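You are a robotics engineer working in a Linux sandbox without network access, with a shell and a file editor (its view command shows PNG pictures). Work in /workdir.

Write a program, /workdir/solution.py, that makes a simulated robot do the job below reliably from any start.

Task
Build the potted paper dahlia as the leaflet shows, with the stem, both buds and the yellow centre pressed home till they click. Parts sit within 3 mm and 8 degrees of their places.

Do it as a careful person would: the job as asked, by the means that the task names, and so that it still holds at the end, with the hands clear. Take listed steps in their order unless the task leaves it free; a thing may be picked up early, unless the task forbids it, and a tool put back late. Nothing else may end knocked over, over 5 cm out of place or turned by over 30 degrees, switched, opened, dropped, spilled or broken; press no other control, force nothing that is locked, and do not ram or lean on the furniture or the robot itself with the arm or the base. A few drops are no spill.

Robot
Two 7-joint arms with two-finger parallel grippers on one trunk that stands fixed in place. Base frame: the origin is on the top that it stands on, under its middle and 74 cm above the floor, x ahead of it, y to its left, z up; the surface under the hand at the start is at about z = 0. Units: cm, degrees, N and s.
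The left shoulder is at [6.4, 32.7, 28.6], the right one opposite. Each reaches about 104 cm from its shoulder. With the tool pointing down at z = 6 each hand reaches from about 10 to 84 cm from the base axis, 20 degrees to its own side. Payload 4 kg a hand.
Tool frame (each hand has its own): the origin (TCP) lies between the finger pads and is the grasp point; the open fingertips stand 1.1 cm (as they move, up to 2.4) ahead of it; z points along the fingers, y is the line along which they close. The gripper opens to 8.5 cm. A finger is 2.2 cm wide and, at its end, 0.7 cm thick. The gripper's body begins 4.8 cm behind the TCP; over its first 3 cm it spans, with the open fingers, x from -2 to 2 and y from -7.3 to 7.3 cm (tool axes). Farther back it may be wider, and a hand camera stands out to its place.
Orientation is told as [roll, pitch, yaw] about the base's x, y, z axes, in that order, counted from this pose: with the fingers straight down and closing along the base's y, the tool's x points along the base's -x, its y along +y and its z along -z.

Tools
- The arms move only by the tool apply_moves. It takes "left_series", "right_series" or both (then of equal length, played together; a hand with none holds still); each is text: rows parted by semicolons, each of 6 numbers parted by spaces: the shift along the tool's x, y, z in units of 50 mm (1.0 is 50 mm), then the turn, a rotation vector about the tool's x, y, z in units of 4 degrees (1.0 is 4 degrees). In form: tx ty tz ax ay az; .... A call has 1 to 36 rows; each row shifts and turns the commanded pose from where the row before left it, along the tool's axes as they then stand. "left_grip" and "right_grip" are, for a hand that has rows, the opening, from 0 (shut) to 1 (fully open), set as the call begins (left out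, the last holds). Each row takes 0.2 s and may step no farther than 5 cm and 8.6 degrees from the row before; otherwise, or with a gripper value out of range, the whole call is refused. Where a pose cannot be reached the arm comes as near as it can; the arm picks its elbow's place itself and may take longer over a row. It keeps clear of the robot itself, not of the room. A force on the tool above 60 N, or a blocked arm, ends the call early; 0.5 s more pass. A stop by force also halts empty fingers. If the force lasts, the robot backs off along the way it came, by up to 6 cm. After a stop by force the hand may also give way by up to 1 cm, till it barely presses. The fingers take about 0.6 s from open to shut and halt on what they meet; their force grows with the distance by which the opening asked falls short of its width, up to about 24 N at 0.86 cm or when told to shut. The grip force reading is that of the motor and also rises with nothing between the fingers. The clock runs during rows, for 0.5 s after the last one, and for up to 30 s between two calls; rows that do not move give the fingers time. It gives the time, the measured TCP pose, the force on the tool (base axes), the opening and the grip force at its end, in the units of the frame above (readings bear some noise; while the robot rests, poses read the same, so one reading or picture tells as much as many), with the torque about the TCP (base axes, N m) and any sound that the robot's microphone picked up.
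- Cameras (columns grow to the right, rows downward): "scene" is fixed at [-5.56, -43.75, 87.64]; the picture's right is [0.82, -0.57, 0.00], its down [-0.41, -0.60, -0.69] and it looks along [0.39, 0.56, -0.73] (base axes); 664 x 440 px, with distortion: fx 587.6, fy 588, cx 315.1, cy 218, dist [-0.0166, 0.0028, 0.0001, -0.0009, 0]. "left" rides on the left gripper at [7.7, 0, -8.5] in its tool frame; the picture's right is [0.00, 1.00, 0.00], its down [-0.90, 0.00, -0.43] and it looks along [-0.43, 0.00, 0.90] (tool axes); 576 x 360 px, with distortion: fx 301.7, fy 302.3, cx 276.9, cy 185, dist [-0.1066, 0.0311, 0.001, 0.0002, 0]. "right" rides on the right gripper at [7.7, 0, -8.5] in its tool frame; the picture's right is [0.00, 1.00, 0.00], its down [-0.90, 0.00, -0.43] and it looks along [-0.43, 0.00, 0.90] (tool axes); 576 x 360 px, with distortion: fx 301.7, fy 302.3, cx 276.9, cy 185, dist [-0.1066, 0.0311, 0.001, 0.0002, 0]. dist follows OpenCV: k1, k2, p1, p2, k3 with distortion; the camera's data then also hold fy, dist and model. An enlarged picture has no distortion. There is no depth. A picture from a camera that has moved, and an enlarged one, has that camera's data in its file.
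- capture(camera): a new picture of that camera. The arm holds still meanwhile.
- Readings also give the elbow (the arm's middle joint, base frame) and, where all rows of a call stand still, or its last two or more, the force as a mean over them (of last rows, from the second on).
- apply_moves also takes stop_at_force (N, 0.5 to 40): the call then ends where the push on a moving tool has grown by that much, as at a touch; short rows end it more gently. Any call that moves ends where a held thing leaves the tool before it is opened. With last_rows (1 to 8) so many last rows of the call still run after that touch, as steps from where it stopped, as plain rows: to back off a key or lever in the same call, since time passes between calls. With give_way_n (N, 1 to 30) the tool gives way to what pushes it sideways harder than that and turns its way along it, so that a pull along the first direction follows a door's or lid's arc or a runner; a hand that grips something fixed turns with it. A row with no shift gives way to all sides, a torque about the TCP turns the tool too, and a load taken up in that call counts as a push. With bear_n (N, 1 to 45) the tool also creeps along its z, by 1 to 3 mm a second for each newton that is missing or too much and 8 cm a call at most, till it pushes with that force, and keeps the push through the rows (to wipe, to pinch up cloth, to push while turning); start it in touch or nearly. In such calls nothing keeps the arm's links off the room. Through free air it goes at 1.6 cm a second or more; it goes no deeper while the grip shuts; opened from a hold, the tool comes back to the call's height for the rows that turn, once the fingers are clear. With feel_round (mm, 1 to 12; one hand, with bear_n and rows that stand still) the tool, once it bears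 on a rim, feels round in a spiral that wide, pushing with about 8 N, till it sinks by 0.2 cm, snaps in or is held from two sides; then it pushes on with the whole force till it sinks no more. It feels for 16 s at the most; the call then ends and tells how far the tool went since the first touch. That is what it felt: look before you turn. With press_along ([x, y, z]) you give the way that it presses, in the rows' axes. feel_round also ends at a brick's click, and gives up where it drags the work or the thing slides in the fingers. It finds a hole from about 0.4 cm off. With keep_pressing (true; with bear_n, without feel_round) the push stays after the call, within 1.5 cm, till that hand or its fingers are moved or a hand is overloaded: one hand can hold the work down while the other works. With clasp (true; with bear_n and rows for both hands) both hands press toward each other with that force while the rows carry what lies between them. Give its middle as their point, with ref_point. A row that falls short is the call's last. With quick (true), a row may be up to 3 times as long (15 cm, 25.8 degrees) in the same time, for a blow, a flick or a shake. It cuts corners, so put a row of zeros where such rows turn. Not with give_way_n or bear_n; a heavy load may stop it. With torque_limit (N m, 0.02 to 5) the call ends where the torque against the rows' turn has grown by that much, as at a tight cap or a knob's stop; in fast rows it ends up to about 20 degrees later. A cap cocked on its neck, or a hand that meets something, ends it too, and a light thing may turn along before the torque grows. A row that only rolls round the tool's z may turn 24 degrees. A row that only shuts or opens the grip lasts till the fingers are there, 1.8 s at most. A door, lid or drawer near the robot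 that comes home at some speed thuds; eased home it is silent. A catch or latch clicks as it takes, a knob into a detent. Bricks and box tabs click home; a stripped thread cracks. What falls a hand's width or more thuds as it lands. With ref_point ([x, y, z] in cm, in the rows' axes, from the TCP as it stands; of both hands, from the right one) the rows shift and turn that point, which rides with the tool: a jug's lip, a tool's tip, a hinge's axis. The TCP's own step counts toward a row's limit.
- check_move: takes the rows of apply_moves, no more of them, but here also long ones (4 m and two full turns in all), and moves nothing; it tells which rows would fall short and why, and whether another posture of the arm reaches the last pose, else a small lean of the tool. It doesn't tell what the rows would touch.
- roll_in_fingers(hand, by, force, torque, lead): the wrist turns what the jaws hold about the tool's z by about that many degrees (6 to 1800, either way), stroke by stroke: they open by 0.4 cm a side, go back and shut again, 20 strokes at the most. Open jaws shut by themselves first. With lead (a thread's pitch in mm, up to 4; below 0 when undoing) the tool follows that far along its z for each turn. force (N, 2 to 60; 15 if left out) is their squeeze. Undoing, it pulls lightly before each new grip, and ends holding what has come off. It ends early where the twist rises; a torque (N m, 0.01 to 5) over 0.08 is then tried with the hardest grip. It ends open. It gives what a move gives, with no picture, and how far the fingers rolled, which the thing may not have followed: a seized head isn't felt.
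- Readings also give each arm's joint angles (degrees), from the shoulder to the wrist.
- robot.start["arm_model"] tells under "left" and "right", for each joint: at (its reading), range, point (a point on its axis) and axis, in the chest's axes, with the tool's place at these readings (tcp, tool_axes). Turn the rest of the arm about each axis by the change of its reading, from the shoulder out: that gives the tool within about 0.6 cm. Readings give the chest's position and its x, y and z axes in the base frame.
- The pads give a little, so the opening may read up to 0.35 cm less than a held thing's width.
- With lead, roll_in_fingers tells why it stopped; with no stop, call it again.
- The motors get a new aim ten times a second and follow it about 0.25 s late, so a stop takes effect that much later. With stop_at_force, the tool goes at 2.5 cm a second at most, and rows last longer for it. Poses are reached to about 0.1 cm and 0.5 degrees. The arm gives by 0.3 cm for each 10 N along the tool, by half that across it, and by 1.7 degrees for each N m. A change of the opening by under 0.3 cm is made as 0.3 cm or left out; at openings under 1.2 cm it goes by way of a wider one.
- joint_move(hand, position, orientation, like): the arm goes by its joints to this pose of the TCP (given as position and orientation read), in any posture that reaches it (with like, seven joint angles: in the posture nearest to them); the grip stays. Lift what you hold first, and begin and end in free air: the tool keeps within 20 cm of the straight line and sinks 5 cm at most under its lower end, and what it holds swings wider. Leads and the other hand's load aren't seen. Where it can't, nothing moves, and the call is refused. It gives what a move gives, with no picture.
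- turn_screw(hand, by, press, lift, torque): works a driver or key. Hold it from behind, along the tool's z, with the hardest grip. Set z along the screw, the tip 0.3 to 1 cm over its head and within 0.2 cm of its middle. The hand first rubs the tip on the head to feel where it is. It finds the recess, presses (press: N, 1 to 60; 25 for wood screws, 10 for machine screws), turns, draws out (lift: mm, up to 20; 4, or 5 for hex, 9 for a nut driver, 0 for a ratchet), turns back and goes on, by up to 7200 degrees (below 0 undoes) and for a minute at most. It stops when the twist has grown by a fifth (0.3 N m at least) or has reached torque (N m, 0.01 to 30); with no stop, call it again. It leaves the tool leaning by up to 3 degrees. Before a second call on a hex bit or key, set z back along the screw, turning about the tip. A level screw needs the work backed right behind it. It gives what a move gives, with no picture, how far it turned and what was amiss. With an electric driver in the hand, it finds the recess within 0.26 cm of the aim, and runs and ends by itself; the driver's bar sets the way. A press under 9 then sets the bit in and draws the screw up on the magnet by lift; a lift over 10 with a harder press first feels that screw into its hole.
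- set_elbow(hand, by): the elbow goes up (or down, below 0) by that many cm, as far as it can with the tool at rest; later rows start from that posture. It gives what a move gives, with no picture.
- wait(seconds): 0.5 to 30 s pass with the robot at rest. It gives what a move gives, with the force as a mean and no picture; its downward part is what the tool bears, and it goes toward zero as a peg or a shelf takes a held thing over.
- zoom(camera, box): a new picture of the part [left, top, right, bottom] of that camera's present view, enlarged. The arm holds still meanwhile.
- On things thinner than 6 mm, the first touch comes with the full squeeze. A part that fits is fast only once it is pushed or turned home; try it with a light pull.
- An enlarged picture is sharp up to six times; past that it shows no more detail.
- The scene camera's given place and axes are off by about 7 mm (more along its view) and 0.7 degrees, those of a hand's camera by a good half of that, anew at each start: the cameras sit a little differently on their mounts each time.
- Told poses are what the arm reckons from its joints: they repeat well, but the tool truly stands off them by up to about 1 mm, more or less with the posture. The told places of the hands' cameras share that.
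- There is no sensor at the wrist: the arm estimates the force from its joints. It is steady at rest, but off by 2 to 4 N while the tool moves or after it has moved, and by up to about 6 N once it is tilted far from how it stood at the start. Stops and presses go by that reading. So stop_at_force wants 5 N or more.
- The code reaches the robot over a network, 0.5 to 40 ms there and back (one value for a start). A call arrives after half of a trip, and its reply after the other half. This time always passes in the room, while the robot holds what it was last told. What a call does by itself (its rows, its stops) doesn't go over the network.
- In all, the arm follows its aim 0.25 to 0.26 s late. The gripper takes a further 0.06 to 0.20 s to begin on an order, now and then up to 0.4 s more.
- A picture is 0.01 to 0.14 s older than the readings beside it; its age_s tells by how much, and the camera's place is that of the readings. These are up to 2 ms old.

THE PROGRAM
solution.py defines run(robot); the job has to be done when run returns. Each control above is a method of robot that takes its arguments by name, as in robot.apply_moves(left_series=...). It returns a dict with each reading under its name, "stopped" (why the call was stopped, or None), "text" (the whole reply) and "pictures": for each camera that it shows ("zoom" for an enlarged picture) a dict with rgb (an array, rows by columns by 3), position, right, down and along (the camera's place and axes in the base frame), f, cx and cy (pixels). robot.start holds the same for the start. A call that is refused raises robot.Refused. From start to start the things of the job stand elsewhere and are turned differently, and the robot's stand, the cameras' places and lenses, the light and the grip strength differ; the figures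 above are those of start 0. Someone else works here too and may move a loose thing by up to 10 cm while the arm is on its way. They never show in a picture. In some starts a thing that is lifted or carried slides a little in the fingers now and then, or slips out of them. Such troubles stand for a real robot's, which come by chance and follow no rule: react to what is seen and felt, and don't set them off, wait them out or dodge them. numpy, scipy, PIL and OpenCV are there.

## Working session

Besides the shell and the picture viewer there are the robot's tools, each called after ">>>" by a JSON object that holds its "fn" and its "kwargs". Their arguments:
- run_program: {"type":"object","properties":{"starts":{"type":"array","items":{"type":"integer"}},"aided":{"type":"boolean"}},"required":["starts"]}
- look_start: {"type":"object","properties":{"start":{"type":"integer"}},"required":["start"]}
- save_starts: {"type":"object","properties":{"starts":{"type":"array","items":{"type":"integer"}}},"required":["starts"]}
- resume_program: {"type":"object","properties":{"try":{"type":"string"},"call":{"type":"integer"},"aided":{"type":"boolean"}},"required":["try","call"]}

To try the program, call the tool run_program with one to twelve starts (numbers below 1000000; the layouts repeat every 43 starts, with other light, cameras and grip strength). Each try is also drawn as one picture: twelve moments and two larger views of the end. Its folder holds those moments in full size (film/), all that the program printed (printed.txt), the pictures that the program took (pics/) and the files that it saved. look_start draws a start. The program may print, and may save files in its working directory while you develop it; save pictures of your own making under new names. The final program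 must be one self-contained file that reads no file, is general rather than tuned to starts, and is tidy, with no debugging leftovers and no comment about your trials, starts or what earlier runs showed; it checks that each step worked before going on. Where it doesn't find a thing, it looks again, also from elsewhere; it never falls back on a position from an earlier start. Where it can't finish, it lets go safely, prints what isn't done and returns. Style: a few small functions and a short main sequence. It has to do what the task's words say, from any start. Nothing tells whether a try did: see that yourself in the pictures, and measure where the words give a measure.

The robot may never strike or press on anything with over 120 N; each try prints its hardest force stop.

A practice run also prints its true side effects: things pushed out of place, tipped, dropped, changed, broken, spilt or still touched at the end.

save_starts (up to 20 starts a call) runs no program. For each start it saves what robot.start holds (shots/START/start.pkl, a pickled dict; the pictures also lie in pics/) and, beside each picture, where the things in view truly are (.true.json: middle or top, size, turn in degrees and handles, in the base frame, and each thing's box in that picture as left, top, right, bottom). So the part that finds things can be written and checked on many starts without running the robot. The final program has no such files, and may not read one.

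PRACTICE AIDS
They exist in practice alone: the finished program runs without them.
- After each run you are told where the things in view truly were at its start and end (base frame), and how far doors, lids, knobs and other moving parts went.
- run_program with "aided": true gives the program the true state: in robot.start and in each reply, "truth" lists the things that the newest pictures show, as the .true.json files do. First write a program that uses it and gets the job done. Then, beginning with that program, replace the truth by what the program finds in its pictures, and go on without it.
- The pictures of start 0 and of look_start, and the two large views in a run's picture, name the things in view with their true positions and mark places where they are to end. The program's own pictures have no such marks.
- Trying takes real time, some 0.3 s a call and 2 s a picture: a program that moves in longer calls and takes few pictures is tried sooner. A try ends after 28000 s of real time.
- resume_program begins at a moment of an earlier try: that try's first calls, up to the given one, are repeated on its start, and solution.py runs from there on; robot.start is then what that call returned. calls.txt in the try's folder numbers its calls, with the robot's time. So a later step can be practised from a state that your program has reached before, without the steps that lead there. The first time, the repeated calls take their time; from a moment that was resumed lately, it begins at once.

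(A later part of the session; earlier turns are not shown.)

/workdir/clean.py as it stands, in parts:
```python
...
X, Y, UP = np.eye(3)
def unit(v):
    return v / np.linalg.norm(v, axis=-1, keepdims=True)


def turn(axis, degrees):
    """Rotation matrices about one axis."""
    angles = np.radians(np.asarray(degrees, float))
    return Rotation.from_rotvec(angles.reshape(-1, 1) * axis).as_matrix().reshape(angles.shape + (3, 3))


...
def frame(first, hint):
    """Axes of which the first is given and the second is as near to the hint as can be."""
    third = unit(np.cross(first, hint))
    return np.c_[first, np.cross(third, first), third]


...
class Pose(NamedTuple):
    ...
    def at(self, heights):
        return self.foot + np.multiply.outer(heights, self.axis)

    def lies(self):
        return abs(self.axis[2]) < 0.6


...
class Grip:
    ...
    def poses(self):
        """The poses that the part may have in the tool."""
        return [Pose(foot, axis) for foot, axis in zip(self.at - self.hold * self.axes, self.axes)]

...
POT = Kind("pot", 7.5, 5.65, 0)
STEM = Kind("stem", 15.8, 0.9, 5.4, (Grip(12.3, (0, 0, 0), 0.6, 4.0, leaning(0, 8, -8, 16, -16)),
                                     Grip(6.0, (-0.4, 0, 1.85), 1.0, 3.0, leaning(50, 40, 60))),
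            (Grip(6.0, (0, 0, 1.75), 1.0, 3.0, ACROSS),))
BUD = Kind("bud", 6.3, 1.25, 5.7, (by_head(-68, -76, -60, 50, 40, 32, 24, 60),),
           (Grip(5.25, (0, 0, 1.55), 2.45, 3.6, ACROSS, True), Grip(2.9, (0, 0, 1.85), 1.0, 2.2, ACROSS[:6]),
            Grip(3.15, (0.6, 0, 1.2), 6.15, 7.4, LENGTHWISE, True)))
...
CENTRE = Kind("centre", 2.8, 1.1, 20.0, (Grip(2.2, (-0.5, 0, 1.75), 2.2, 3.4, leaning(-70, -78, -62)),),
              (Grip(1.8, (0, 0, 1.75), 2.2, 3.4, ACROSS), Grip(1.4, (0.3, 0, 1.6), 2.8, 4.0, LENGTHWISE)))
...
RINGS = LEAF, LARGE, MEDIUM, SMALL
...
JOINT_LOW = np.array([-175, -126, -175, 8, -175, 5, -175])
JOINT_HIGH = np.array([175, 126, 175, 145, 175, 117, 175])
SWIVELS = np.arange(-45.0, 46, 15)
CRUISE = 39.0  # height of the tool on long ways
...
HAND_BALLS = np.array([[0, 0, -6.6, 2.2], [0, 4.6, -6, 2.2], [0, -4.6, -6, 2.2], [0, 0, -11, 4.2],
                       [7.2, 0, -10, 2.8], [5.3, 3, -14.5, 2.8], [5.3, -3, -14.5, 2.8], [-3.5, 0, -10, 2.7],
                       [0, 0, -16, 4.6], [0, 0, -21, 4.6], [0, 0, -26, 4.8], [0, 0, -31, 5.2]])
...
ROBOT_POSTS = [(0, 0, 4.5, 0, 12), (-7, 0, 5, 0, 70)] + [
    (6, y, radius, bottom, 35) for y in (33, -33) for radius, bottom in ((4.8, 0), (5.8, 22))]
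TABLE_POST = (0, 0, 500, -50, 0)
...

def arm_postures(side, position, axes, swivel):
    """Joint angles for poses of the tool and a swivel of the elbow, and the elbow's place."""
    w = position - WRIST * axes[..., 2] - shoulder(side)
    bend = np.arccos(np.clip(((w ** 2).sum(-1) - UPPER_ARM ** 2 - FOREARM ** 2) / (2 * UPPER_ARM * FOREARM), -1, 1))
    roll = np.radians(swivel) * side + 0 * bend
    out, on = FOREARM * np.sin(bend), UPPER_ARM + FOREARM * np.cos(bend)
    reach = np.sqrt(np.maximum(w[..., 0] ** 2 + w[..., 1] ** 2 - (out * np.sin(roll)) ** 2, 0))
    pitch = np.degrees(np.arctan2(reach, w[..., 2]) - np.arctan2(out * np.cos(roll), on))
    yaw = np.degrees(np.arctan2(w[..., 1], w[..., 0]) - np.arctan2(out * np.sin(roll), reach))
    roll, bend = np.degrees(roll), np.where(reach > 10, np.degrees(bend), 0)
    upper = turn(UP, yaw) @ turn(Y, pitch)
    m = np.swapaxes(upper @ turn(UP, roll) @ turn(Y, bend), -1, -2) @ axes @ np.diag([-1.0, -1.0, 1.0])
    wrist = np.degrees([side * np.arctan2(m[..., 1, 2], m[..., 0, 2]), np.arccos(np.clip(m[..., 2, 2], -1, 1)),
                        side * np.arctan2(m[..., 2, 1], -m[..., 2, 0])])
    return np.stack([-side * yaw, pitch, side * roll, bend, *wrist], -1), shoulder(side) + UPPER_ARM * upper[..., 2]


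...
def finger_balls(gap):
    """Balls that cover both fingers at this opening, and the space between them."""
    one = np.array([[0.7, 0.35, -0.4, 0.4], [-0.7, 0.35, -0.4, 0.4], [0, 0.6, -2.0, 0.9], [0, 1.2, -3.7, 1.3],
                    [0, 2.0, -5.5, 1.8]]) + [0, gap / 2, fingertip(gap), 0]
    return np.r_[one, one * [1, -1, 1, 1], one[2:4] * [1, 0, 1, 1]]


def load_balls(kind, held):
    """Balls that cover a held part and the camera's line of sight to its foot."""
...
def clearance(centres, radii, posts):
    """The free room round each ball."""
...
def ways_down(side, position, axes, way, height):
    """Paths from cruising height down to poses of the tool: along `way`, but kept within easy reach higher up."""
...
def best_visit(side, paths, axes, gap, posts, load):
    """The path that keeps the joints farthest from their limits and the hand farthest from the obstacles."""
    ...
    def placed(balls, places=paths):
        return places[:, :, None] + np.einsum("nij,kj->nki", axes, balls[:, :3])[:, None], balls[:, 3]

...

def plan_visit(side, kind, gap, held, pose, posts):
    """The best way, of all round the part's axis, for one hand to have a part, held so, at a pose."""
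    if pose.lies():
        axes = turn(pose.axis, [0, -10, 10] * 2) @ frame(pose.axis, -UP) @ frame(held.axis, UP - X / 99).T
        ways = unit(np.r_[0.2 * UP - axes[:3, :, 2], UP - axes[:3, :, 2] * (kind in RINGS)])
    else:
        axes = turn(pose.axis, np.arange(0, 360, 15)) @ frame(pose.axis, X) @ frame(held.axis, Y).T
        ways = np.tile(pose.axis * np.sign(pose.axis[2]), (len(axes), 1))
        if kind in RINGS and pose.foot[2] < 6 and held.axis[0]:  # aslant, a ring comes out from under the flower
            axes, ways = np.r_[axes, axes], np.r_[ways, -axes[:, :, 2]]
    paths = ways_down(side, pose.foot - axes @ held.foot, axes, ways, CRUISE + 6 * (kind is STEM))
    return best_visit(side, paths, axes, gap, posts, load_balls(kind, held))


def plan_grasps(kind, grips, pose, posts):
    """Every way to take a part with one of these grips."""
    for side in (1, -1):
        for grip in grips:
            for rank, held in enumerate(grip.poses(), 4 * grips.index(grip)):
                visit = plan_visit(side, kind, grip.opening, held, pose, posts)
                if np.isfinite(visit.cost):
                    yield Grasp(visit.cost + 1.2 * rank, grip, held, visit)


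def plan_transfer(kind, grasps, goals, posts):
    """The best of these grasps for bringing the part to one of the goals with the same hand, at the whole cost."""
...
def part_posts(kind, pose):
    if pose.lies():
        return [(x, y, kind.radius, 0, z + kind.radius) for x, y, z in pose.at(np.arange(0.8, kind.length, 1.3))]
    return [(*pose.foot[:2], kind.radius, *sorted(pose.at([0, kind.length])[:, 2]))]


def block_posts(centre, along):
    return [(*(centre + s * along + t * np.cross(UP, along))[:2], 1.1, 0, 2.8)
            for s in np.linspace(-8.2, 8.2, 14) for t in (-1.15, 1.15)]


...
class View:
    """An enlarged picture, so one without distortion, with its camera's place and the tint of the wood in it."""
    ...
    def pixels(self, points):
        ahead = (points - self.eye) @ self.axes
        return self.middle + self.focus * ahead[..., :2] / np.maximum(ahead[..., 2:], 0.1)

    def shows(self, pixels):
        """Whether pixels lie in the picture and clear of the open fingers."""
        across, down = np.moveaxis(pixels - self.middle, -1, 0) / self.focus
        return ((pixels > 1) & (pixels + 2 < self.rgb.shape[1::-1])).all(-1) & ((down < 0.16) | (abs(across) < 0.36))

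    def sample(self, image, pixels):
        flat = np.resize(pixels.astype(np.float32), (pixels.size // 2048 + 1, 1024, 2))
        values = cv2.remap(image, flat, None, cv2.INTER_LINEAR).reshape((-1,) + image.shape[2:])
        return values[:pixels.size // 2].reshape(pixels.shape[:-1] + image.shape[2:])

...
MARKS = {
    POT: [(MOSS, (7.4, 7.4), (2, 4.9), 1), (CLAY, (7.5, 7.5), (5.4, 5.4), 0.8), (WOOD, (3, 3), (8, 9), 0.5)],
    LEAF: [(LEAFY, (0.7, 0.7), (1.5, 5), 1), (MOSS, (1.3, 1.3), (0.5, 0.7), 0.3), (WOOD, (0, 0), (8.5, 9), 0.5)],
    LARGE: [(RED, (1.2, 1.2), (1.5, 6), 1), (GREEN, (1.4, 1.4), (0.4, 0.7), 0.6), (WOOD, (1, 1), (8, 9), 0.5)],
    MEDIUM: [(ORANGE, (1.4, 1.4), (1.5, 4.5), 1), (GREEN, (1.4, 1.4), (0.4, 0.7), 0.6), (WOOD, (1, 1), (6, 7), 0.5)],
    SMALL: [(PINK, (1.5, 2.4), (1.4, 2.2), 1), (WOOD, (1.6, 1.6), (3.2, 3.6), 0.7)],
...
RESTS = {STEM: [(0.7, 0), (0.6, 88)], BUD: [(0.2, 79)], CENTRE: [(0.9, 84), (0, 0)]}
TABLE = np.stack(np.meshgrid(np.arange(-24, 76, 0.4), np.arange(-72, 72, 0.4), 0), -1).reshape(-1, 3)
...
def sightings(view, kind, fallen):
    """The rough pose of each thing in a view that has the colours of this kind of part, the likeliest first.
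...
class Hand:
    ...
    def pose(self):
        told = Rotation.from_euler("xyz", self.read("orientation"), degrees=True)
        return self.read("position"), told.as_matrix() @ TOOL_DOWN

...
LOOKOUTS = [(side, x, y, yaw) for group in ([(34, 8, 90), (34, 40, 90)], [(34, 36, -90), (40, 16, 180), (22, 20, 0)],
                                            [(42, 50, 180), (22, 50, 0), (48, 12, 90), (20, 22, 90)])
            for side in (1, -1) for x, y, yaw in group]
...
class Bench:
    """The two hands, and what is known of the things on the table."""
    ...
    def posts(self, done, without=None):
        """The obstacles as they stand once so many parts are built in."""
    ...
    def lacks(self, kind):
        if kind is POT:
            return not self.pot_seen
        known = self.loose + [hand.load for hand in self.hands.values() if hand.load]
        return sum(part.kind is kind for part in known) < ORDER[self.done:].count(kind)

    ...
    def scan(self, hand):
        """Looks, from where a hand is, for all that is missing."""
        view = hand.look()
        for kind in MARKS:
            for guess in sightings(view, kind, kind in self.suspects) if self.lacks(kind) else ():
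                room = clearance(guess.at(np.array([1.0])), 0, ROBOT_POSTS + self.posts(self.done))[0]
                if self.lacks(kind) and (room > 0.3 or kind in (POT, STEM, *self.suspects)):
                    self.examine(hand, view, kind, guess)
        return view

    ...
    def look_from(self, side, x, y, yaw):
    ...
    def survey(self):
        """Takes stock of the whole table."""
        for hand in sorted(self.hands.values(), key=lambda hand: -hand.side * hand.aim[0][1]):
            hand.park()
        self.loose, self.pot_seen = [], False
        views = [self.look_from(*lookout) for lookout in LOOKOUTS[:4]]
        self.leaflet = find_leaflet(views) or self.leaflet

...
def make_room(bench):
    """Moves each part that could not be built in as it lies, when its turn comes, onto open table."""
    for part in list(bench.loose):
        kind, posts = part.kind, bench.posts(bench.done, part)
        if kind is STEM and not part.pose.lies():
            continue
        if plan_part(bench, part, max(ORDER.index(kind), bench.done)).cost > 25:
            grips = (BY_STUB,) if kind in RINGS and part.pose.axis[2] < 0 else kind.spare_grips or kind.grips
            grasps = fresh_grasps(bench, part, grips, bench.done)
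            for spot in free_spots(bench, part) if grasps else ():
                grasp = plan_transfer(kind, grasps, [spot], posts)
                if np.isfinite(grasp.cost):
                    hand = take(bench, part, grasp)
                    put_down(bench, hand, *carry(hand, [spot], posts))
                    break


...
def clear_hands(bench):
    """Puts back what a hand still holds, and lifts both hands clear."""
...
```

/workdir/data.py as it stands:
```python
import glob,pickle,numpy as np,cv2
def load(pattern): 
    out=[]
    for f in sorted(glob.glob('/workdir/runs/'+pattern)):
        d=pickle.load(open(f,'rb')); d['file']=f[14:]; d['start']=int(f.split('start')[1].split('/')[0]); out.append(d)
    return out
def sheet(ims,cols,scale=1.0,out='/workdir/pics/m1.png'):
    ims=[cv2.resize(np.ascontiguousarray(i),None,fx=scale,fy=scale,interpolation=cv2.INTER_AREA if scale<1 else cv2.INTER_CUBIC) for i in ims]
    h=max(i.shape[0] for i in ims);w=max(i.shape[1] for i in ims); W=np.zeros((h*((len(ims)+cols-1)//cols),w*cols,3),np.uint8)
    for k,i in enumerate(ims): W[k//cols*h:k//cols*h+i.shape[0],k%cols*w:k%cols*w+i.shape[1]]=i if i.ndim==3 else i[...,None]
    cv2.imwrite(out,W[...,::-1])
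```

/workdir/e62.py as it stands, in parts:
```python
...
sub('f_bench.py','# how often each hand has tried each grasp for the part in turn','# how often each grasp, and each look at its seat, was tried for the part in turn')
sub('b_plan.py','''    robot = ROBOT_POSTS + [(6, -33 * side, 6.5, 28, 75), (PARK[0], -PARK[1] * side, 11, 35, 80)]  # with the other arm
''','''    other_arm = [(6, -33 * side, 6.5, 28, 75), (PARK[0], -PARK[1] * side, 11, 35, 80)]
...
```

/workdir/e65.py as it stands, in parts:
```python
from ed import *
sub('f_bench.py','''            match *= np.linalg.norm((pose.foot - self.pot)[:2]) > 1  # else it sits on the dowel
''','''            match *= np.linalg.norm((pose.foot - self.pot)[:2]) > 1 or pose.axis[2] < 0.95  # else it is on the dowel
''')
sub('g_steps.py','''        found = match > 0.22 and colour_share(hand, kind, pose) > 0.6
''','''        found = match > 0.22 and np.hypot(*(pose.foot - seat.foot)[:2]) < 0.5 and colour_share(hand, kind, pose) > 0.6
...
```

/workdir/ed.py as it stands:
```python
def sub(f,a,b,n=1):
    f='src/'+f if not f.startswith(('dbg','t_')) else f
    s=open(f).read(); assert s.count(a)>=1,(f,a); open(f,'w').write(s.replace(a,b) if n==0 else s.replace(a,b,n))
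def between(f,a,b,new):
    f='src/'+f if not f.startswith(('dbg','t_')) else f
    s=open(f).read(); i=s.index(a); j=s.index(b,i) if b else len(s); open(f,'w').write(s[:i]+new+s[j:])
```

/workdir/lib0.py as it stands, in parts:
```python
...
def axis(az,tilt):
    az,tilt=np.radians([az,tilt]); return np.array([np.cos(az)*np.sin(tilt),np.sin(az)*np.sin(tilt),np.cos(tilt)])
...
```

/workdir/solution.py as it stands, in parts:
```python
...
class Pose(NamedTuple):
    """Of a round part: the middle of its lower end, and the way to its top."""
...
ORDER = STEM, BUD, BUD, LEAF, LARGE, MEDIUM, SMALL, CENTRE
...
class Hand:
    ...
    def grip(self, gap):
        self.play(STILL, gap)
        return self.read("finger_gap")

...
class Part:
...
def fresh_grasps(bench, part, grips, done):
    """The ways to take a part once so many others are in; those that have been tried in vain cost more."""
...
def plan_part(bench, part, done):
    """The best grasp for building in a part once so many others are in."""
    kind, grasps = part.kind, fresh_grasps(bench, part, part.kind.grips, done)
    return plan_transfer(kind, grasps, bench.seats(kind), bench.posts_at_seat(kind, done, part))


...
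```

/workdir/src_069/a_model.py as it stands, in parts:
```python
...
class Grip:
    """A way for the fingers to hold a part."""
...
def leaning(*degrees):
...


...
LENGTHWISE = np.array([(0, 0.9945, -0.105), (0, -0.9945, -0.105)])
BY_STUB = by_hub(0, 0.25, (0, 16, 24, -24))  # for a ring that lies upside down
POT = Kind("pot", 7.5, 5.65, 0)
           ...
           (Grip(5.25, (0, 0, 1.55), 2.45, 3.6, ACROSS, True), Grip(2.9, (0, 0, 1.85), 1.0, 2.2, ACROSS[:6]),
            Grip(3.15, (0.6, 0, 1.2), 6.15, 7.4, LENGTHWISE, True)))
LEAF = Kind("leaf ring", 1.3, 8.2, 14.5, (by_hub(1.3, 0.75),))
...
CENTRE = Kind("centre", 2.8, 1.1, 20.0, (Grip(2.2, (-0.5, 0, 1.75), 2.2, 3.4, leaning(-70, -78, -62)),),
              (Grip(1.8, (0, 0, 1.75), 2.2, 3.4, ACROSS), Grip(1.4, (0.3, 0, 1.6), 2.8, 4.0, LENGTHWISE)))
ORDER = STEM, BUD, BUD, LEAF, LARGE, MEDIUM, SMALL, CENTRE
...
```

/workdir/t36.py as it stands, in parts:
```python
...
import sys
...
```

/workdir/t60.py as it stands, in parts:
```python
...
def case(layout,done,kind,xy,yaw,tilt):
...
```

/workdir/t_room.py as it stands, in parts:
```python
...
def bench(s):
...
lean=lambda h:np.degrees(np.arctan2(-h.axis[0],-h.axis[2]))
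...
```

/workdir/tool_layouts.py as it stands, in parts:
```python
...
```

```bash
cd /workdir && cp clean.py final_070.py && cat > x20.py <<'E'
def _dump(b,name):
    _pk.dump(dict(done=b.done,loose=[(p.kind.name,*p.pose) for p in b.loose],pot=b.pot,row=b.row,sockets=b.sockets,leaflet=b.leaflet,block=b.block),open(name,'wb'))
def _run(robot):
    b=Bench(robot); b.done=DONE; b.sockets=SOCK
    clear_hands(b)
    b.pot=np.array(POTAT); b.row=turn(UP,ROW)@X; b.block=block_posts(np.array(BLOCK[0]),turn(UP,BLOCK[1])@X)
    b.survey(); _dump(b,'bench0.pkl')
    for l in LOOKOUTS[4:] if MORE else (): b.look_from(*l)
    _dump(b,'bench1.pkl')
E
cat clean.py dbg.py x20.py > solution.py; echo 'DONE=7;SOCK=set();POTAT=(35.9,-1.3,0);ROW=13;BLOCK=((42.5,-20,0),-90);MORE=0' >> solution.py
```

```text
(no output)
```

>>> {"fn": "resume_program", "kwargs": {"try": "070_start4336", "call": 362}}

```text
start 4336: the program ran to its end; ended at 727 s after 25 calls; force stops 0; side effects: none; picture: runs/071_start4336/film.png
truly, at the start (base frame, cm): plaster-filled pot middle [35.9, -1.3, 3.8], turned 13.0 degrees; leaf ring middle [39.3, 36.2, 0.7], turned -2.0 degrees; large petal ring middle [25.5, -21.1, 1.3], turned -164.0 degrees; medium petal ring middle [44.6, 15.8, 1.6], turned -108.0 degrees; small petal ring middle [13.6, 17.1, 1.6], turned 108.0 degrees; dahlia stem middle [42.5, -20.0, 8.6], turned -90.0 degrees; dahlia bud middle [46.7, -20.1, 0.8], turned -29.0 degrees; dahlia bud middle [46.6, -32.7, 0.8], turned 169.0 degrees; dahlia centre middle [54.5, -21.9, 1.0], turned 176.0 degrees; drilled block middle [42.5, -20.0, 1.4], turned -90.0 degrees; leaflet middle [65.9, 3.2, 13.3], turned -96.0 degrees; dye tub middle [72.0, -36.5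, 2.7], turned -115.0 degrees; dye tub middle [74.0, -31.0, 2.7], turned -80.0 degrees
truly, at the end (base frame, cm): plaster-filled pot middle [35.9, -1.3, 3.8], turned 13.0 degrees; leaf ring middle [36.0, -1.0, 15.2], turned 78.0 degrees; large petal ring middle [35.8, -1.3, 17.2], turned 158.0 degrees; medium petal ring middle [35.9, -1.4, 18.8], turned -114.0 degrees; small petal ring middle [35.9, -1.2, 20.2], turned -131.0 degrees; dahlia stem middle [35.9, -1.3, 13.3], turned -60.0 degrees; dahlia bud middle [33.0, -2.0, 8.8], turned 165.0 degrees; dahlia bud middle [38.8, -0.6, 8.8], turned -61.0 degrees; dahlia centre middle [60.0, -21.3, 1.0], turned 85.0 degrees
```

```bash
cd /workdir; cp final_070.py solution.py; cat runs/071_start4336/log.txt; cat > t61.py <<'E'
from t_room import *
import pickle
K={k.name:k for k in ORDER}
def load(f):
    d=pickle.load(open(f,'rb')); b=Bench.__new__(Bench); b.tried=Counter(); b.hands={}
    for k,v in d.items(): setattr(b,k,v)
    b.loose=[Part(K[n],Pose(f,a)) for n,f,a in d['loose']]; return b
if __name__=='__main__':
    b=load(sys.argv[1]); print(b.loose and [(p.kind.name,p.pose) for p in b.loose]); print(np.array(b.leaflet)[[0,14,75,89]].round(1)); print(np.array(bench(36).leaflet)[[0,14,75,89]].round(1))
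    for p in b.loose:
        k=p.kind; print(k.name,'direct',plan_part(b,p,b.done).cost)
        G=fresh_grasps(b,p,k.spare_grips,b.done)
        print('  spare',[(g.visit.side,g.grip.width,round(lean(g.held)),round(g.cost,1)) for g in G])
E
python3 t61.py runs/071_start4336/bench0.pkl
```

```text
[ 11  702] measure v5 left centre 0.5 q 0.24 mid (68.31 38.98 1.05) tilt 84 az -93
[ 12  702] measure v6 left centre 0.5 q 0.18 mid (69.03 38.42 1.40) tilt 0 az -180
[ 13  702] measure v7 left centre 0.5 q 0.12 mid (67.88 42.12 1.05) tilt 84 az 66
[ 14  702] measure v8 left centre 0.5 q 0.20 mid (69.58 47.66 1.05) tilt 84 az -179
[ 15  702] measure v9 left centre 0.5 q 0.06 mid (67.75 42.67 1.40) tilt 0 az -180
[ 23  720] measure v13 right centre 0.5 q 0.40 mid (59.82 -21.12 1.05) tilt 84 az 157
[ 25  727] END real 71 cpu 15 pictures 14
[('centre', Pose(foot=array([ 58.53930597, -20.58801723,   0.9020045 ]), axis=array([ 0.91793947, -0.38270214,  0.10452846])))]
[[ 56.5 -15.9   1.8   0.    2.6]
 [ 59.9  23.6   1.8   0.    2.6]
 [ 68.6 -16.9   1.8   0.   26.5]
 [ 72.1  22.5   1.8   0.   26.5]]
[[ 56.  -15.7   1.8   0.    2.6]
 [ 60.2  23.7   1.8   0.    2.6]
 [ 68.2 -16.9   1.8   0.   26.5]
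 [ 72.3  22.4   1.8   0.   26.5]]
centre direct inf
  spare []
```

```bash
cd /workdir && cat > t62.py <<'E'
from t61 import *
from t60 import case
def why(side,kind,gap,held,pose,posts,rolls):
    for r in rolls:
      for wi in (0,1):
        axes=(turn(pose.axis,[r])@frame(pose.axis,-UP)@frame(held.axis,UP-X/99).T)
        ways=unit(0.2*UP-axes[:,:,2]) if wi==0 else UP[None]
        paths=ways_down(side,pose.foot-axes@held.foot,axes,ways,CRUISE)
        joints,elbow=arm_postures(side,paths[:,None],axes[:,None,None],SWIVELS[:,None])
        margin=np.minimum(joints-JOINT_LOW,JOINT_HIGH-joints).min((-1,-2)).max()
        pl=lambda B:(paths[:,:,None]+np.einsum('nij,kj->nki',axes,B[:,:3])[:,None],B[:,3])
        P=[TABLE_POST]+ROBOT_POSTS+posts
        hb=clearance(*pl(HAND_BALLS),P)[0]; fb=clearance(*pl(finger_balls(gap)),P)[0]; lb=clearance(*pl(load_balls(kind,held)),P)[0,:-1]
        print(f'   side {side} roll {r} way {wi} margin {margin:.0f} hand {hb.min():.1f} at {np.unravel_index(hb.argmin(),hb.shape)} fing {fb.min():.2f} at {np.unravel_index(fb.argmin(),fb.shape)} load {lb.min():.1f} cost {best_visit(side,paths,axes,gap,posts,load_balls(kind,held)).cost:.1f}'.replace('np.int64',''))
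if __name__=='__main__':
  b=load('runs/071_start4336/bench0.pkl'); p=b.loose[0]
  b2,p2=case(3,1,BUD,(28,-24.2),-179,79)
  for b,p in ((b,p),(b2,p2)):
    g=p.kind.spare_grips[-1]
    for h in g.poses():
        print(p.kind.name,h.axis); why(-1,p.kind,g.opening,h,p.pose,b.posts(b.done,p),(-40,-25,-10,10,25,40))
E
python3 t62.py; python3 t36.py 063 065 069 2>&1 | cut -c1-200 | head -30
```

```text
centre [ 0.      0.9945 -0.105 ]
   side -1 roll -40 way 0 margin -9 hand -6.0 at ((5), (8)) fing -2.53 at ((3), (4)) load -2.2 cost inf
   side -1 roll -40 way 1 margin -4 hand -6.0 at ((5), (8)) fing -2.22 at ((5), (9)) load -2.1 cost inf
   side -1 roll -25 way 0 margin 0 hand -4.4 at ((5), (8)) fing -2.39 at ((3), (4)) load -2.0 cost inf
   side -1 roll -25 way 1 margin 3 hand -4.4 at ((5), (8)) fing -1.12 at ((5), (9)) load -2.0 cost inf
   side -1 roll -10 way 0 margin 12 hand -3.8 at ((5), (4)) fing 0.17 at ((5), (9)) load -2.5 cost inf
   side -1 roll -10 way 1 margin 13 hand -3.8 at ((4), (4)) fing 0.17 at ((5), (9)) load -2.0 cost inf
   side -1 roll 10 way 0 margin 26 hand -2.5 at ((5), (4)) fing 0.28 at ((5), (6)) load -0.3 cost inf
   side -1 roll 10 way 1 margin 25 hand -2.5 at ((5), (4)) fing 0.28 at ((5), (6)) load -0.7 cost inf
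   side -1 roll 25 way 0 margin 29 hand 0.3 at ((5), (4)) fing 0.03 at ((5), (6)) load 2.5 cost inf
   side -1 roll 25 way 1 margin 33 hand 0.3 at ((5), (4)) fing 0.03 at ((5), (6)) load 1.1 cost inf
   side -1 roll 40 way 0 margin 23 hand 3.1 at ((5), (4)) fing -0.20 at ((5), (6)) load 3.6 cost inf
   side -1 roll 40 way 1 margin 32 hand 3.1 at ((5), (4)) fing -0.20 at ((5), (6)) load 2.2 cost inf
centre [ 0.     -0.9945 -0.105 ]
   side -1 roll -40 way 0 margin -10 hand -5.7 at ((5), (8)) fing -2.62 at ((5), (4)) load -1.2 cost inf
   side -1 roll -40 way 1 margin -4 hand -5.7 at ((5), (8)) fing -2.62 at ((5), (4)) load 2.0 cost inf
   side -1 roll -25 way 0 margin -1 hand -4.8 at ((5), (8)) fing -3.21 at ((3), (9)) load -1.4 cost inf
   side -1 roll -25 way 1 margin 1 hand -4.8 at ((5), (8)) fing -1.71 at ((5), (4)) load 2.2 cost inf
   side -1 roll -10 way 0 margin 11 hand -3.0 at ((5), (8)) fing -0.50 at ((5), (4)) load 0.9 cost inf
   side -1 roll -10 way 1 margin 12 hand -3.0 at ((5), (8)) fing -0.50 at ((5), (4)) load 2.2 cost inf
   side -1 roll 10 way 0 margin 25 hand -0.9 at ((5), (7)) fing 0.40 at ((5), (0)) load 2.7 cost inf
   side -1 roll 10 way 1 margin 23 hand -0.9 at ((5), (7)) fing 0.40 at ((5), (0)) load 2.2 cost inf
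   side -1 roll 25 way 0 margin 28 hand 2.0 at ((5), (7)) fing 0.29 at ((5), (0)) load 3.5 cost 1.2
   side -1 roll 25 way 1 margin 33 hand 2.0 at ((5), (7)) fing 0.29 at ((5), (0)) load 2.2 cost 1.2
   side -1 roll 40 way 0 margin 25 hand 2.9 at ((5), (4)) fing 0.20 at ((5), (0)) load 3.6 cost 2.1
   side -1 roll 40 way 1 margin 37 hand 2.9 at ((5), (4)) fing 0.20 at ((5), (0)) load 2.2 cost 2.1
bud [ 0.      0.9945 -0.105 ]
   side -1 roll -40 way 0 margin -5 hand -3.5 at ((5), (3)) fing -2.33 at ((4), (10)) load -3.3 cost inf
   side -1 roll -40 way 1 margin 13 hand -3.5 at ((3), (3)) fing -1.68 at ((5), (11)) load -2.6 cost inf
   side -1 roll -25 way 0 margin 9 hand -3.3 at ((5), (8)) fing -1.08 at ((4), (10)) load -1.8 cost inf
   side -1 roll -25 way 1 margin 9 hand -3.3 at ((4), (8)) fing -0.83 at ((5), (11)) load -1.5 cost inf
   side -1 roll -10 way 0 margin -1 hand -2.8 at ((5), (5)) fing -0.11 at ((4), (11)) load -0.8 cost inf
   side -1 roll -10 way 1 margin -1 hand -2.8 at ((4), (5)) fing 0.07 at ((5), (11)) load -0.6 cost inf
   side -1 roll 10 way 0 margin -8 hand -0.5 at ((5), (4)) fing -0.00 at ((5), (6)) load 0.6 cost inf
   side -1 roll 10 way 1 margin -8 hand -0.5 at ((4), (4)) fing -0.00 at ((5), (6)) load 0.2 cost inf
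   side -1 roll 25 way 0 margin -6 hand 2.5 at ((5), (4)) fing -0.37 at ((5), (6)) load 2.0 cost inf
   side -1 roll 25 way 1 margin -6 hand 2.5 at ((4), (4)) fing -0.37 at ((5), (6)) load 0.5 cost inf
   side -1 roll 40 way 0 margin 1 hand 3.2 at ((5), (2)) fing -0.73 at ((5), (6)) load 2.8 cost inf
   side -1 roll 40 way 1 margin 0 hand 3.2 at ((5), (2)) fing -0.73 at ((5), (6)) load 0.5 cost inf
bud [ 0.     -0.9945 -0.105 ]
   side -1 roll -40 way 0 margin -10 hand -3.5 at ((5), (7)) fing -3.30 at ((4), (10)) load -1.7 cost inf
   side -1 roll -40 way 1 margin 13 hand -3.5 at ((5), (7)) fing -2.67 at ((5), (11)) load 0.5 cost inf
   side -1 roll -25 way 0 margin 11 hand -3.2 at ((5), (8)) fing -2.25 at ((4), (10)) load -1.0 cost inf
   side -1 roll -25 way 1 margin 11 hand -3.2 at ((4), (8)) fing -1.98 at ((5), (11)) load 0.5 cost inf
   side -1 roll -10 way 0 margin 1 hand -1.8 at ((4), (8)) fing -1.17 at ((5), (11)) load -0.0 cost inf
   side -1 roll -10 way 1 margin 1 hand -1.7 at ((3), (7)) fing -1.17 at ((5), (11)) load 0.5 cost inf
   side -1 roll 10 way 0 margin -8 hand 0.1 at ((5), (0)) fing 0.02 at ((5), (11)) load 1.1 cost inf
   side -1 roll 10 way 1 margin -8 hand 0.1 at ((5), (0)) fing 0.02 at ((5), (11)) load 0.5 cost inf
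   side -1 roll 25 way 0 margin -7 hand 1.8 at ((5), (2)) fing 0.15 at ((5), (0)) load 1.9 cost inf
   side -1 roll 25 way 1 margin -7 hand 1.8 at ((5), (2)) fing 0.15 at ((5), (0)) load 0.5 cost inf
   side -1 roll 40 way 0 margin -1 hand 2.6 at ((5), (4)) fing 0.04 at ((5), (0)) load 2.7 cost inf
   side -1 roll 40 way 1 margin -1 hand 2.6 at ((5), (4)) fing 0.04 at ((5), (0)) load 0.5 cost inf
```

```bash
cd /workdir && cat > t63.py <<'E'
"""drop Monte Carlo: share of dropped small parts that no grasp reaches"""
from t60 import *
import pickle
def drops(n,seed=0):
    R=np.random.default_rng(seed)
    while n:
        s=int(R.integers(43)); kind,done=[(BUD,1),(BUD,2),(CENTRE,7)][R.integers(3)]
        b0=bench(s); O=[p for p in b0.loose if p.kind is kind]
        if not O: continue
        o=O[R.integers(len(O))].pose.foot; f=R.choice([0,0,R.random(),1])
        xy=(o+f*(b0.pot-o))[:2]+R.normal(0,6.5,2)
        try: b,p=case(s,done,kind,xy,R.uniform(0,360),RESTS[kind][0][1])
        except ValueError: continue
        low=[q for q in b.posts(done,p)+ROBOT_POSTS if q[3]<1]
        low=[(x,y,4.3 if r==5.65 else r-0.9 if r==1.8 else r,a,t) for x,y,r,a,t in low]
        r=np.array([.3,.4,.8,1.2]) if kind is BUD else np.array([.9,.9,1.1,.8])
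        if clearance(p.pose.at(np.linspace(.2,kind.length-.7,4)),r,low).min()<0 or xy[0]<0: continue
        n-=1; yield s,b,p
def verdict(b,p):
    k=p.kind
    if plan_part(b,p,b.done).cost<=25: return 'direct'
    G=fresh_grasps(b,p,k.spare_grips,b.done)
    if G: return 'spare'
    return 'direct' if np.isfinite(plan_part(b,p,b.done).cost) else 'NONE'
def near(b,p):
    m=p.pose.at(np.linspace(0,p.kind.length,3))*[1,1,0]+UP
    D={'pot':np.linalg.norm(m-b.pot,axis=1).min()-5.65,'leaflet':clearance(m,0,b.leaflet).min(),'block':clearance(m,0,b.block).min(),'robot':clearance(m,0,ROBOT_POSTS).min()}
    for q in b.loose:
        if q is not p: D[q.kind.name]=min(D.get(q.kind.name,99),clearance(m,0,part_posts(q.kind,q.pose)).min())
    k=min(D,key=D.get); return f'{k} {D[k]:.1f} (pot {D["pot"]:.1f})'
if __name__=='__main__':
    C=Counter(); t0=time.time()
    for i,(s,b,p) in enumerate(drops(int(sys.argv[1]),int(sys.argv[2]))):
        v=verdict(b,p); C[p.kind.name,v]+=1
        if v=='NONE': print(i,s,p.kind.name,b.done,p.pose.at(p.kind.length/2)[:2].round(),near(b,p),flush=True)
    print(sorted(C.items()),round(time.time()-t0))
E
(OMP_NUM_THREADS=1 python3 t63.py 100 0 > o_a.txt & OMP_NUM_THREADS=1 python3 t63.py 100 1 > o_b.txt; wait); cat o_a.txt o_b.txt
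```

```text
2 16 centre 7 [30. -5.] pot -0.9 (pot -0.9)
5 42 centre 7 [15. -5.] pot 3.5 (pot 3.5)
12 40 centre 7 [21. 30.] pot 6.5 (pot 6.5)
17 23 centre 7 [19.  6.] pot 3.0 (pot 3.0)
18 3 centre 7 [24. -8.] pot 4.9 (pot 4.9)
19 39 bud 2 [36. 30.] pot -0.1 (pot -0.1)
27 24 centre 7 [14.  1.] pot 3.1 (pot 3.1)
41 16 bud 2 [38.  4.] pot 0.4 (pot 0.4)
42 1 centre 7 [ 8. -3.] robot 3.4 (pot 15.4)
53 32 bud 1 [51.  6.] pot 0.5 (pot 0.5)
87 10 bud 1 [19. 14.] pot 1.0 (pot 1.0)
90 6 centre 7 [ 37. -12.] pot 2.0 (pot 2.0)
[(('bud', 'NONE'), 4), (('bud', 'direct'), 43), (('bud', 'spare'), 15), (('centre', 'NONE'), 8), (('centre', 'direct'), 20), (('centre', 'spare'), 10)] 26
1 23 centre 7 [9. 6.] robot 4.6 (pot 6.7)
5 19 bud 2 [32.  3.] pot 0.6 (pot 0.6)
13 18 bud 1 [23. 19.] medium ring 1.5 (pot 7.2)
15 24 centre 7 [21. -1.] pot 0.6 (pot 0.6)
27 6 centre 7 [40.  4.] pot 2.6 (pot 2.6)
34 38 centre 7 [36. -2.] pot -0.3 (pot -0.3)
35 19 centre 7 [40.  6.] pot 1.7 (pot 1.7)
36 23 centre 7 [24. 11.] pot 0.1 (pot 0.1)
46 4 centre 7 [31. 16.] pot -0.1 (pot -0.1)
49 26 centre 7 [18.  7.] pot 1.7 (pot 1.7)
52 11 centre 7 [24. -1.] pot 0.7 (pot 0.7)
55 32 bud 2 [41.  8.] pot -0.3 (pot -0.3)
62 35 centre 7 [30.  6.] pot -0.2 (pot -0.2)
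66 33 centre 7 [58. -1.] leaflet 0.1 (pot 42.1)
72 26 centre 7 [50. -3.] leaflet -0.5 (pot 20.0)
76 22 centre 7 [21. -1.] pot 1.2 (pot 1.2)
78 20 centre 7 [42. -2.] pot 3.0 (pot 3.0)
85 19 bud 1 [30. 15.] pot -0.2 (pot -0.2)
86 38 centre 7 [47.  1.] pot -0.0 (pot -0.0)
87 13 bud 1 [30.  1.] pot -0.6 (pot -0.6)
89 29 bud 2 [ 49. -14.] leaflet -0.5 (pot 12.9)
92 26 centre 7 [22.  2.] pot 1.4 (pot 1.4)
93 21 centre 7 [29.  9.] pot -0.9 (pot -0.9)
94 19 bud 2 [23. 10.] small ring 1.1 (pot 1.6)
95 6 centre 7 [36. -9.] pot -0.7 (pot -0.7)
[(('bud', 'NONE'), 7), (('bud', 'direct'), 47), (('bud', 'spare'), 7), (('centre', 'NONE'), 18), (('centre', 'direct'), 15), (('centre', 'spare'), 6)] 27
```

```bash
cd /workdir && cat > t64.py <<'E'
"""views from a final run's pics"""
import json,glob,sys,re
from PIL import Image
from clean import *
from data import sheet
def raw(run,n,wood=None):
    j=json.load(open(f'runs/{run}/pics/{n:03d}_zoom.json')); j['rgb']=np.array(Image.open(f'runs/{run}/pics/{n:03d}_zoom.png').convert('RGB'))
    v=View(j,np.array(j['position']),np.c_[j['right'],j['down'],j['along']],wood); v.n=n
    if wood is None:
        px=v.pixels(TABLE[(abs(TABLE[:,0]-32)<20)&(abs(TABLE[:,1])<55)]); ok=v.shows(px)
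        if ok.any(): v.wood=np.median(v.sample(v.tints,px[ok]),0)
    return v
def numbers(run,a,b): return [n for n in sorted(int(f.split('/')[-1][:3]) for f in glob.glob(f'runs/{run}/pics/???_zoom.json')) if a<=n<=b]
if __name__=='__main__':
    run='070_start4346'; ims=[]
    for n in numbers(run,88,200):
        v=raw(run,n)
        if v.focus>700 or v.eye[2]<45: continue
        u=v.pixels(np.array([28,-24.2,1.])); print(n,v.eye.round(),v.rgb.shape,round(v.focus),u.round(),v.shows(u),[(p.at(3.15)[:2].round(1)) for p in sightings(v,BUD,False)])
        if v.shows(u):
            im=cv2.getRectSubPix(v.rgb.astype(np.uint8),(130,130),tuple(u)); im=cv2.resize(im,None,fx=2.4,fy=2.4); cv2.putText(im,str(n),(4,16),0,.6,(255,255,255),2); ims.append(im)
    sheet(ims[:12],4,1)
E
python3 t64.py
```

```text
111 [34.  0. 50.] (358, 576, 3) 274 [ 324. -164.] False []
116 [34. 32. 50.] (358, 576, 3) 274 [ 359. -794.] False []
124 [34. -0. 50.] (358, 576, 3) 274 [246. 186.] True [array([ 13.4, -14.8])]
131 [ 34. -32.  50.] (358, 576, 3) 274 [238.  -6.] False []
149 [34.  0. 50.] (358, 576, 3) 274 [ 324. -165.] False []
151 [34. 32. 50.] (358, 576, 3) 274 [ 358. -798.] False []
154 [34. -0. 50.] (358, 576, 3) 274 [246. 187.] True [array([ 13.6, -14.4])]
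157 [ 34. -32.  50.] (358, 576, 3) 274 [236.  -4.] False []
161 [34. 44. 51.] (358, 576, 3) 274 [255. 334.] True []
163 [48. 16. 51.] (358, 576, 3) 274 [485. 166.] True [array([ 14.4, -14.5])]
165 [14. 20. 50.] (358, 576, 3) 274 [ 37. 135.] True [array([ 13.6, -14.1])]
169 [ 34. -44.  51.] (358, 576, 3) 274 [307. 166.] True [array([ 28.1, -23.9]), array([ 13.6, -14. ])]
171 [ 48. -16.  50.] (358, 576, 3) 274 [319. 166.] True [array([ 13.4, -14.1])]
174 [ 14. -20.  50.] (358, 576, 3) 274 [254. 136.] True [array([ 13.8, -14.5]), array([ 28.1, -24.6])]
177 [50. 50. 50.] (358, 576, 3) 274 [654. 174.] False []
180 [14. 50. 50.] (358, 576, 3) 274 [-128.  137.] False [array([44.8, -3.4])]
182 [48.  4. 50.] (358, 576, 3) 274 [ 447. -215.] False []
184 [20. 14. 50.] (358, 576, 3) 274 [ 198. -364.] False []
188 [ 50. -50.  50.] (358, 576, 3) 274 [145. 175.] True [array([ 28.4, -23.7])]
190 [ 14. -50.  50.] (358, 576, 3) 274 [417. 136.] True [array([ 13.8, -14.1]), array([ 28.1, -23.5])]
193 [48. -4. 50.] (358, 576, 3) 274 [175. 167.] True [array([ 13.4, -14.3]), array([ 27. , -24.1])]
195 [ 20. -14.  50.] (358, 576, 3) 274 [322. 116.] True [array([ 13.8, -14.3])]
198 [34.  0. 50.] (358, 576, 3) 274 [ 324. -166.] False []
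```

View /workdir/pics/m1.png

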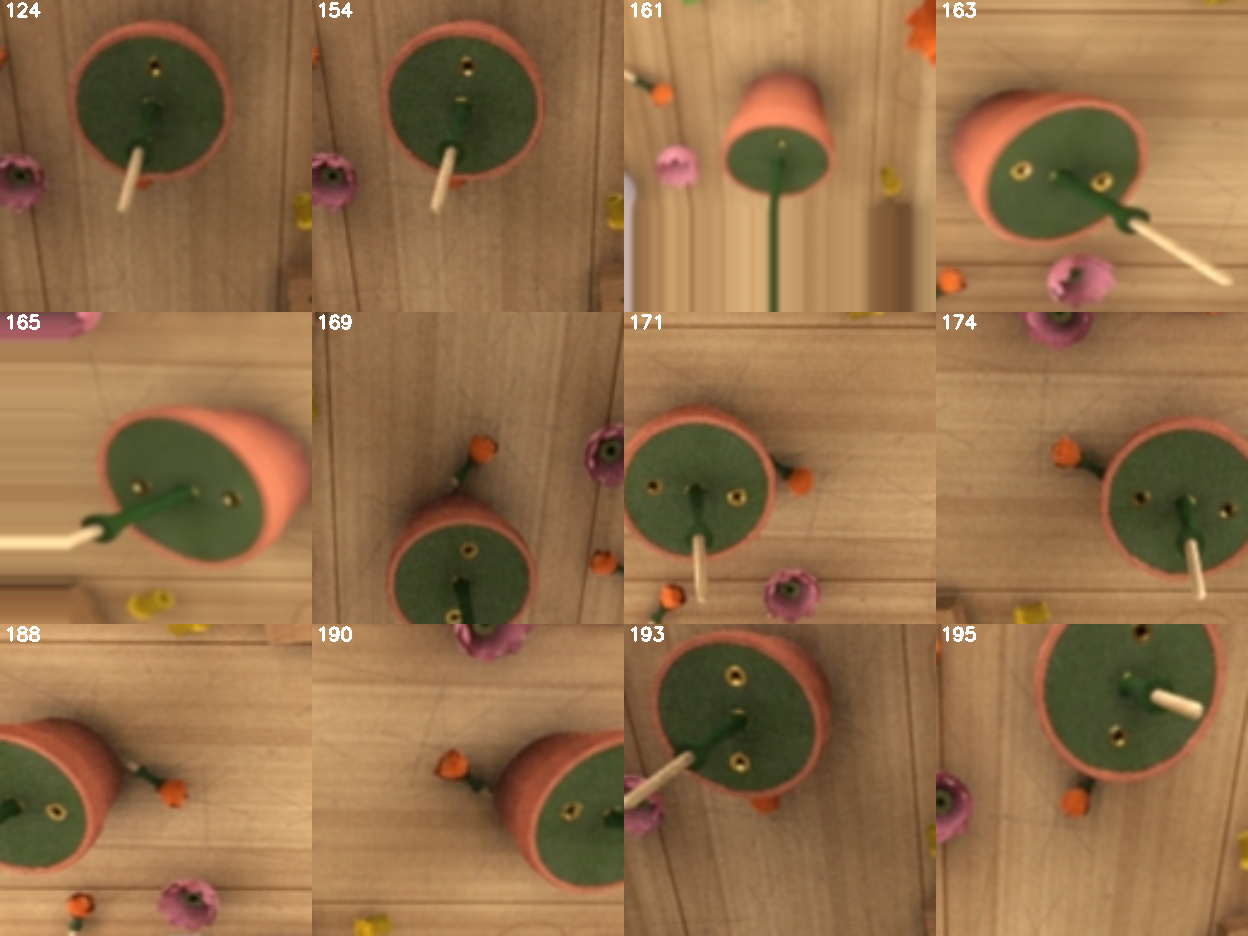

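```bash
cd /workdir && cp -r src src_070 && python3 - <<'E'
from ed import *
between('b_plan.py','def plan_visit(','def plan_grasps(','''def plan_visit(side, kind, gap, held, pose, posts):
    """The best way, of all round the part's axis, for one hand to have a part, held so, at a pose."""
    def best(axes, ways):
        paths = ways_down(side, pose.foot - axes @ held.foot, axes, ways, CRUISE + 6 * (kind is STEM))
        return best_visit(side, paths, axes, gap, posts, load_balls(kind, held))

    if not pose.lies():
        axes = turn(pose.axis, np.arange(0, 360, 15)) @ frame(pose.axis, X) @ frame(held.axis, Y).T
        ways = np.tile(pose.axis * np.sign(pose.axis[2]), (len(axes), 1))
        if kind in RINGS and pose.foot[2] < 6 and held.axis[0]:  # aslant, a ring comes out from under the flower
            axes, ways = np.r_[axes, axes], np.r_[ways, -axes[:, :, 2]]
        return best(axes, ways)
    square = frame(pose.axis, -UP) @ frame(held.axis, UP - X / 99).T
    axes = turn(pose.axis, [0, -10, 10] * 2) @ square
    visit = best(axes, unit(np.r_[0.2 * UP - axes[:3, :, 2], UP - axes[:3, :, 2] * (kind in RINGS)]))
    if np.isfinite(visit.cost) and abs(square[2, 1]) < 0.12 or kind not in (BUD, CENTRE):
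        return visit
    axes = turn(pose.axis, np.arange(-50, 51, 10)) @ square  # in a tight spot: any way that keeps the pads level
    axes = axes[abs(axes[:, 2, 1]) < 0.12]
    ways = unit(UP + np.multiply.outer([0, 1, -1, 2, -2], np.cross(UP, axes[:, :, 1])))
    visit = best(np.tile(axes, (len(ways), 1, 1)), ways.reshape(-1, 3))
    return visit._replace(cost=visit.cost + AWKWARD)


''')
sub('b_plan.py','PARK =','AWKWARD = 25  # a plan that costs more than this is a last resort\nPARK =')
sub('g_steps.py','.cost > 25:','.cost > AWKWARD:')
sub('b_plan.py','''    return [(*pose.foot[:2], kind.radius,''','''    if kind is POT:
        return [(*pose.foot[:2], 4.6, 0, 3), (*pose.foot[:2], kind.radius, 3, kind.length)]
    return [(*pose.foot[:2], kind.radius,''')
sub('f_bench.py','clearance(guess.at(np.array([1.0])), 0, ROBOT_POSTS + self.posts(self.done))[0]','clearance(guess.at(np.mean(MARKS[kind][0][1])), 0, ROBOT_POSTS + self.posts(self.done))')
E
sed -i 's/4.3 if r==5.65 else/4.2 if r==4.6 else/' t63.py
cat > mkc.sh <<'E'
#!/bin/bash
cd /workdir; cat src/a_model.py src/b_plan.py src/d_edges.py src/e_find.py src/c_hand.py src/f_bench.py src/g_steps.py > clean.py
E
chmod +x mkc.sh; ./mkc.sh
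cat > mc.sh <<'E'
(OMP_NUM_THREADS=1 python3 t63.py 100 0 > o_a.txt & OMP_NUM_THREADS=1 python3 t63.py 100 1 > o_b.txt; wait); cat o_a.txt o_b.txt; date
E
bash mc.sh
```

```text
2 16 centre 7 [30. -5.] pot -0.9 (pot -0.9)
5 42 centre 7 [15. -5.] pot 3.5 (pot 3.5)
17 23 centre 7 [19.  6.] pot 3.0 (pot 3.0)
19 39 bud 2 [36. 30.] pot -0.1 (pot -0.1)
27 24 centre 7 [14.  1.] pot 3.1 (pot 3.1)
41 16 bud 2 [38.  4.] pot 0.4 (pot 0.4)
42 1 centre 7 [ 8. -3.] robot 3.4 (pot 15.4)
53 32 bud 1 [51.  6.] pot 0.5 (pot 0.5)
90 6 centre 7 [ 37. -12.] pot 2.0 (pot 2.0)
[(('bud', 'NONE'), 3), (('bud', 'direct'), 43), (('bud', 'spare'), 16), (('centre', 'NONE'), 6), (('centre', 'direct'), 20), (('centre', 'spare'), 12)] 42
13 18 bud 1 [23. 19.] medium ring 1.5 (pot 7.2)
15 24 centre 7 [21. -1.] pot 0.6 (pot 0.6)
34 38 centre 7 [36. -2.] pot -0.3 (pot -0.3)
36 23 centre 7 [24. 11.] pot 0.1 (pot 0.1)
46 4 centre 7 [31. 16.] pot -0.1 (pot -0.1)
49 26 centre 7 [18.  7.] pot 1.7 (pot 1.7)
55 32 bud 2 [41.  8.] pot -0.3 (pot -0.3)
62 35 centre 7 [30.  6.] pot -0.2 (pot -0.2)
66 33 centre 7 [58. -1.] leaflet 0.1 (pot 42.1)
72 26 centre 7 [50. -3.] leaflet -0.5 (pot 20.0)
76 22 centre 7 [21. -1.] pot 1.2 (pot 1.2)
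78 20 centre 7 [42. -2.] pot 3.0 (pot 3.0)
85 19 bud 1 [30. 15.] pot -0.2 (pot -0.2)
86 38 centre 7 [47.  1.] pot -0.0 (pot -0.0)
87 13 bud 1 [30.  1.] pot -0.6 (pot -0.6)
89 29 bud 2 [ 49. -14.] leaflet -0.5 (pot 12.9)
92 26 centre 7 [22.  2.] pot 1.4 (pot 1.4)
93 21 centre 7 [29.  9.] pot -0.9 (pot -0.9)
94 19 bud 2 [23. 10.] small ring 1.1 (pot 1.6)
95 6 centre 7 [36. -9.] pot -0.7 (pot -0.7)
[(('bud', 'NONE'), 6), (('bud', 'direct'), 47), (('bud', 'spare'), 8), (('centre', 'NONE'), 14), (('centre', 'direct'), 15), (('centre', 'spare'), 10)] 48
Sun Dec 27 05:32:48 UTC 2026
```

```bash
cd /workdir && python3 - <<'E'
from ed import *
sub('a_model.py','''BY_STUB =''','''ASKEW = np.concatenate([0.8 * leaning(-79, 79, -55, 55, -45, 45, -110, 110, -125, 125, -135, 135) + 0.6 * y
                        for y in (Y, -Y)])  # the shutting pads swing the part round
BY_STUB =''')
sub('a_model.py','''            Grip(3.15, (0.6, 0, 1.2), 6.15, 7.4, LENGTHWISE, True)))''','''            Grip(3.15, (0.6, 0, 1.2), 6.15, 7.4, LENGTHWISE, True), Grip(5.25, (0, 0, 1.55), 2.45, 4.2, ASKEW, True)))''')
sub('a_model.py','''Grip(1.4, (0.3, 0, 1.6), 2.8, 4.0, LENGTHWISE)))''','''Grip(1.4, (0.3, 0, 1.6), 2.8, 4.0, LENGTHWISE),
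               Grip(1.5, (0, 0, 1.65), 2.65, 4.4, ASKEW)))''')
sub('b_plan.py','np.arange(-50, 51, 10)','np.arange(-60, 61, 10)')
E
./mkc.sh; bash mc.sh
```

```text
2 16 centre 7 [30. -5.] pot -0.9 (pot -0.9)
5 42 centre 7 [15. -5.] pot 3.5 (pot 3.5)
17 23 centre 7 [19.  6.] pot 3.0 (pot 3.0)
19 39 bud 2 [36. 30.] pot -0.1 (pot -0.1)
27 24 centre 7 [14.  1.] pot 3.1 (pot 3.1)
90 6 centre 7 [ 37. -12.] pot 2.0 (pot 2.0)
[(('bud', 'NONE'), 1), (('bud', 'direct'), 43), (('bud', 'spare'), 18), (('centre', 'NONE'), 5), (('centre', 'direct'), 20), (('centre', 'spare'), 13)] 64
13 18 bud 1 [23. 19.] medium ring 1.5 (pot 7.2)
15 24 centre 7 [21. -1.] pot 0.6 (pot 0.6)
34 38 centre 7 [36. -2.] pot -0.3 (pot -0.3)
36 23 centre 7 [24. 11.] pot 0.1 (pot 0.1)
46 4 centre 7 [31. 16.] pot -0.1 (pot -0.1)
49 26 centre 7 [18.  7.] pot 1.7 (pot 1.7)
55 32 bud 2 [41.  8.] pot -0.3 (pot -0.3)
62 35 centre 7 [30.  6.] pot -0.2 (pot -0.2)
66 33 centre 7 [58. -1.] leaflet 0.1 (pot 42.1)
72 26 centre 7 [50. -3.] leaflet -0.5 (pot 20.0)
76 22 centre 7 [21. -1.] pot 1.2 (pot 1.2)
85 19 bud 1 [30. 15.] pot -0.2 (pot -0.2)
86 38 centre 7 [47.  1.] pot -0.0 (pot -0.0)
89 29 bud 2 [ 49. -14.] leaflet -0.5 (pot 12.9)
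95 6 centre 7 [36. -9.] pot -0.7 (pot -0.7)
[(('bud', 'NONE'), 4), (('bud', 'direct'), 47), (('bud', 'spare'), 10), (('centre', 'NONE'), 11), (('centre', 'direct'), 15), (('centre', 'spare'), 13)] 75
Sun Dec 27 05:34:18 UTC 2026
```

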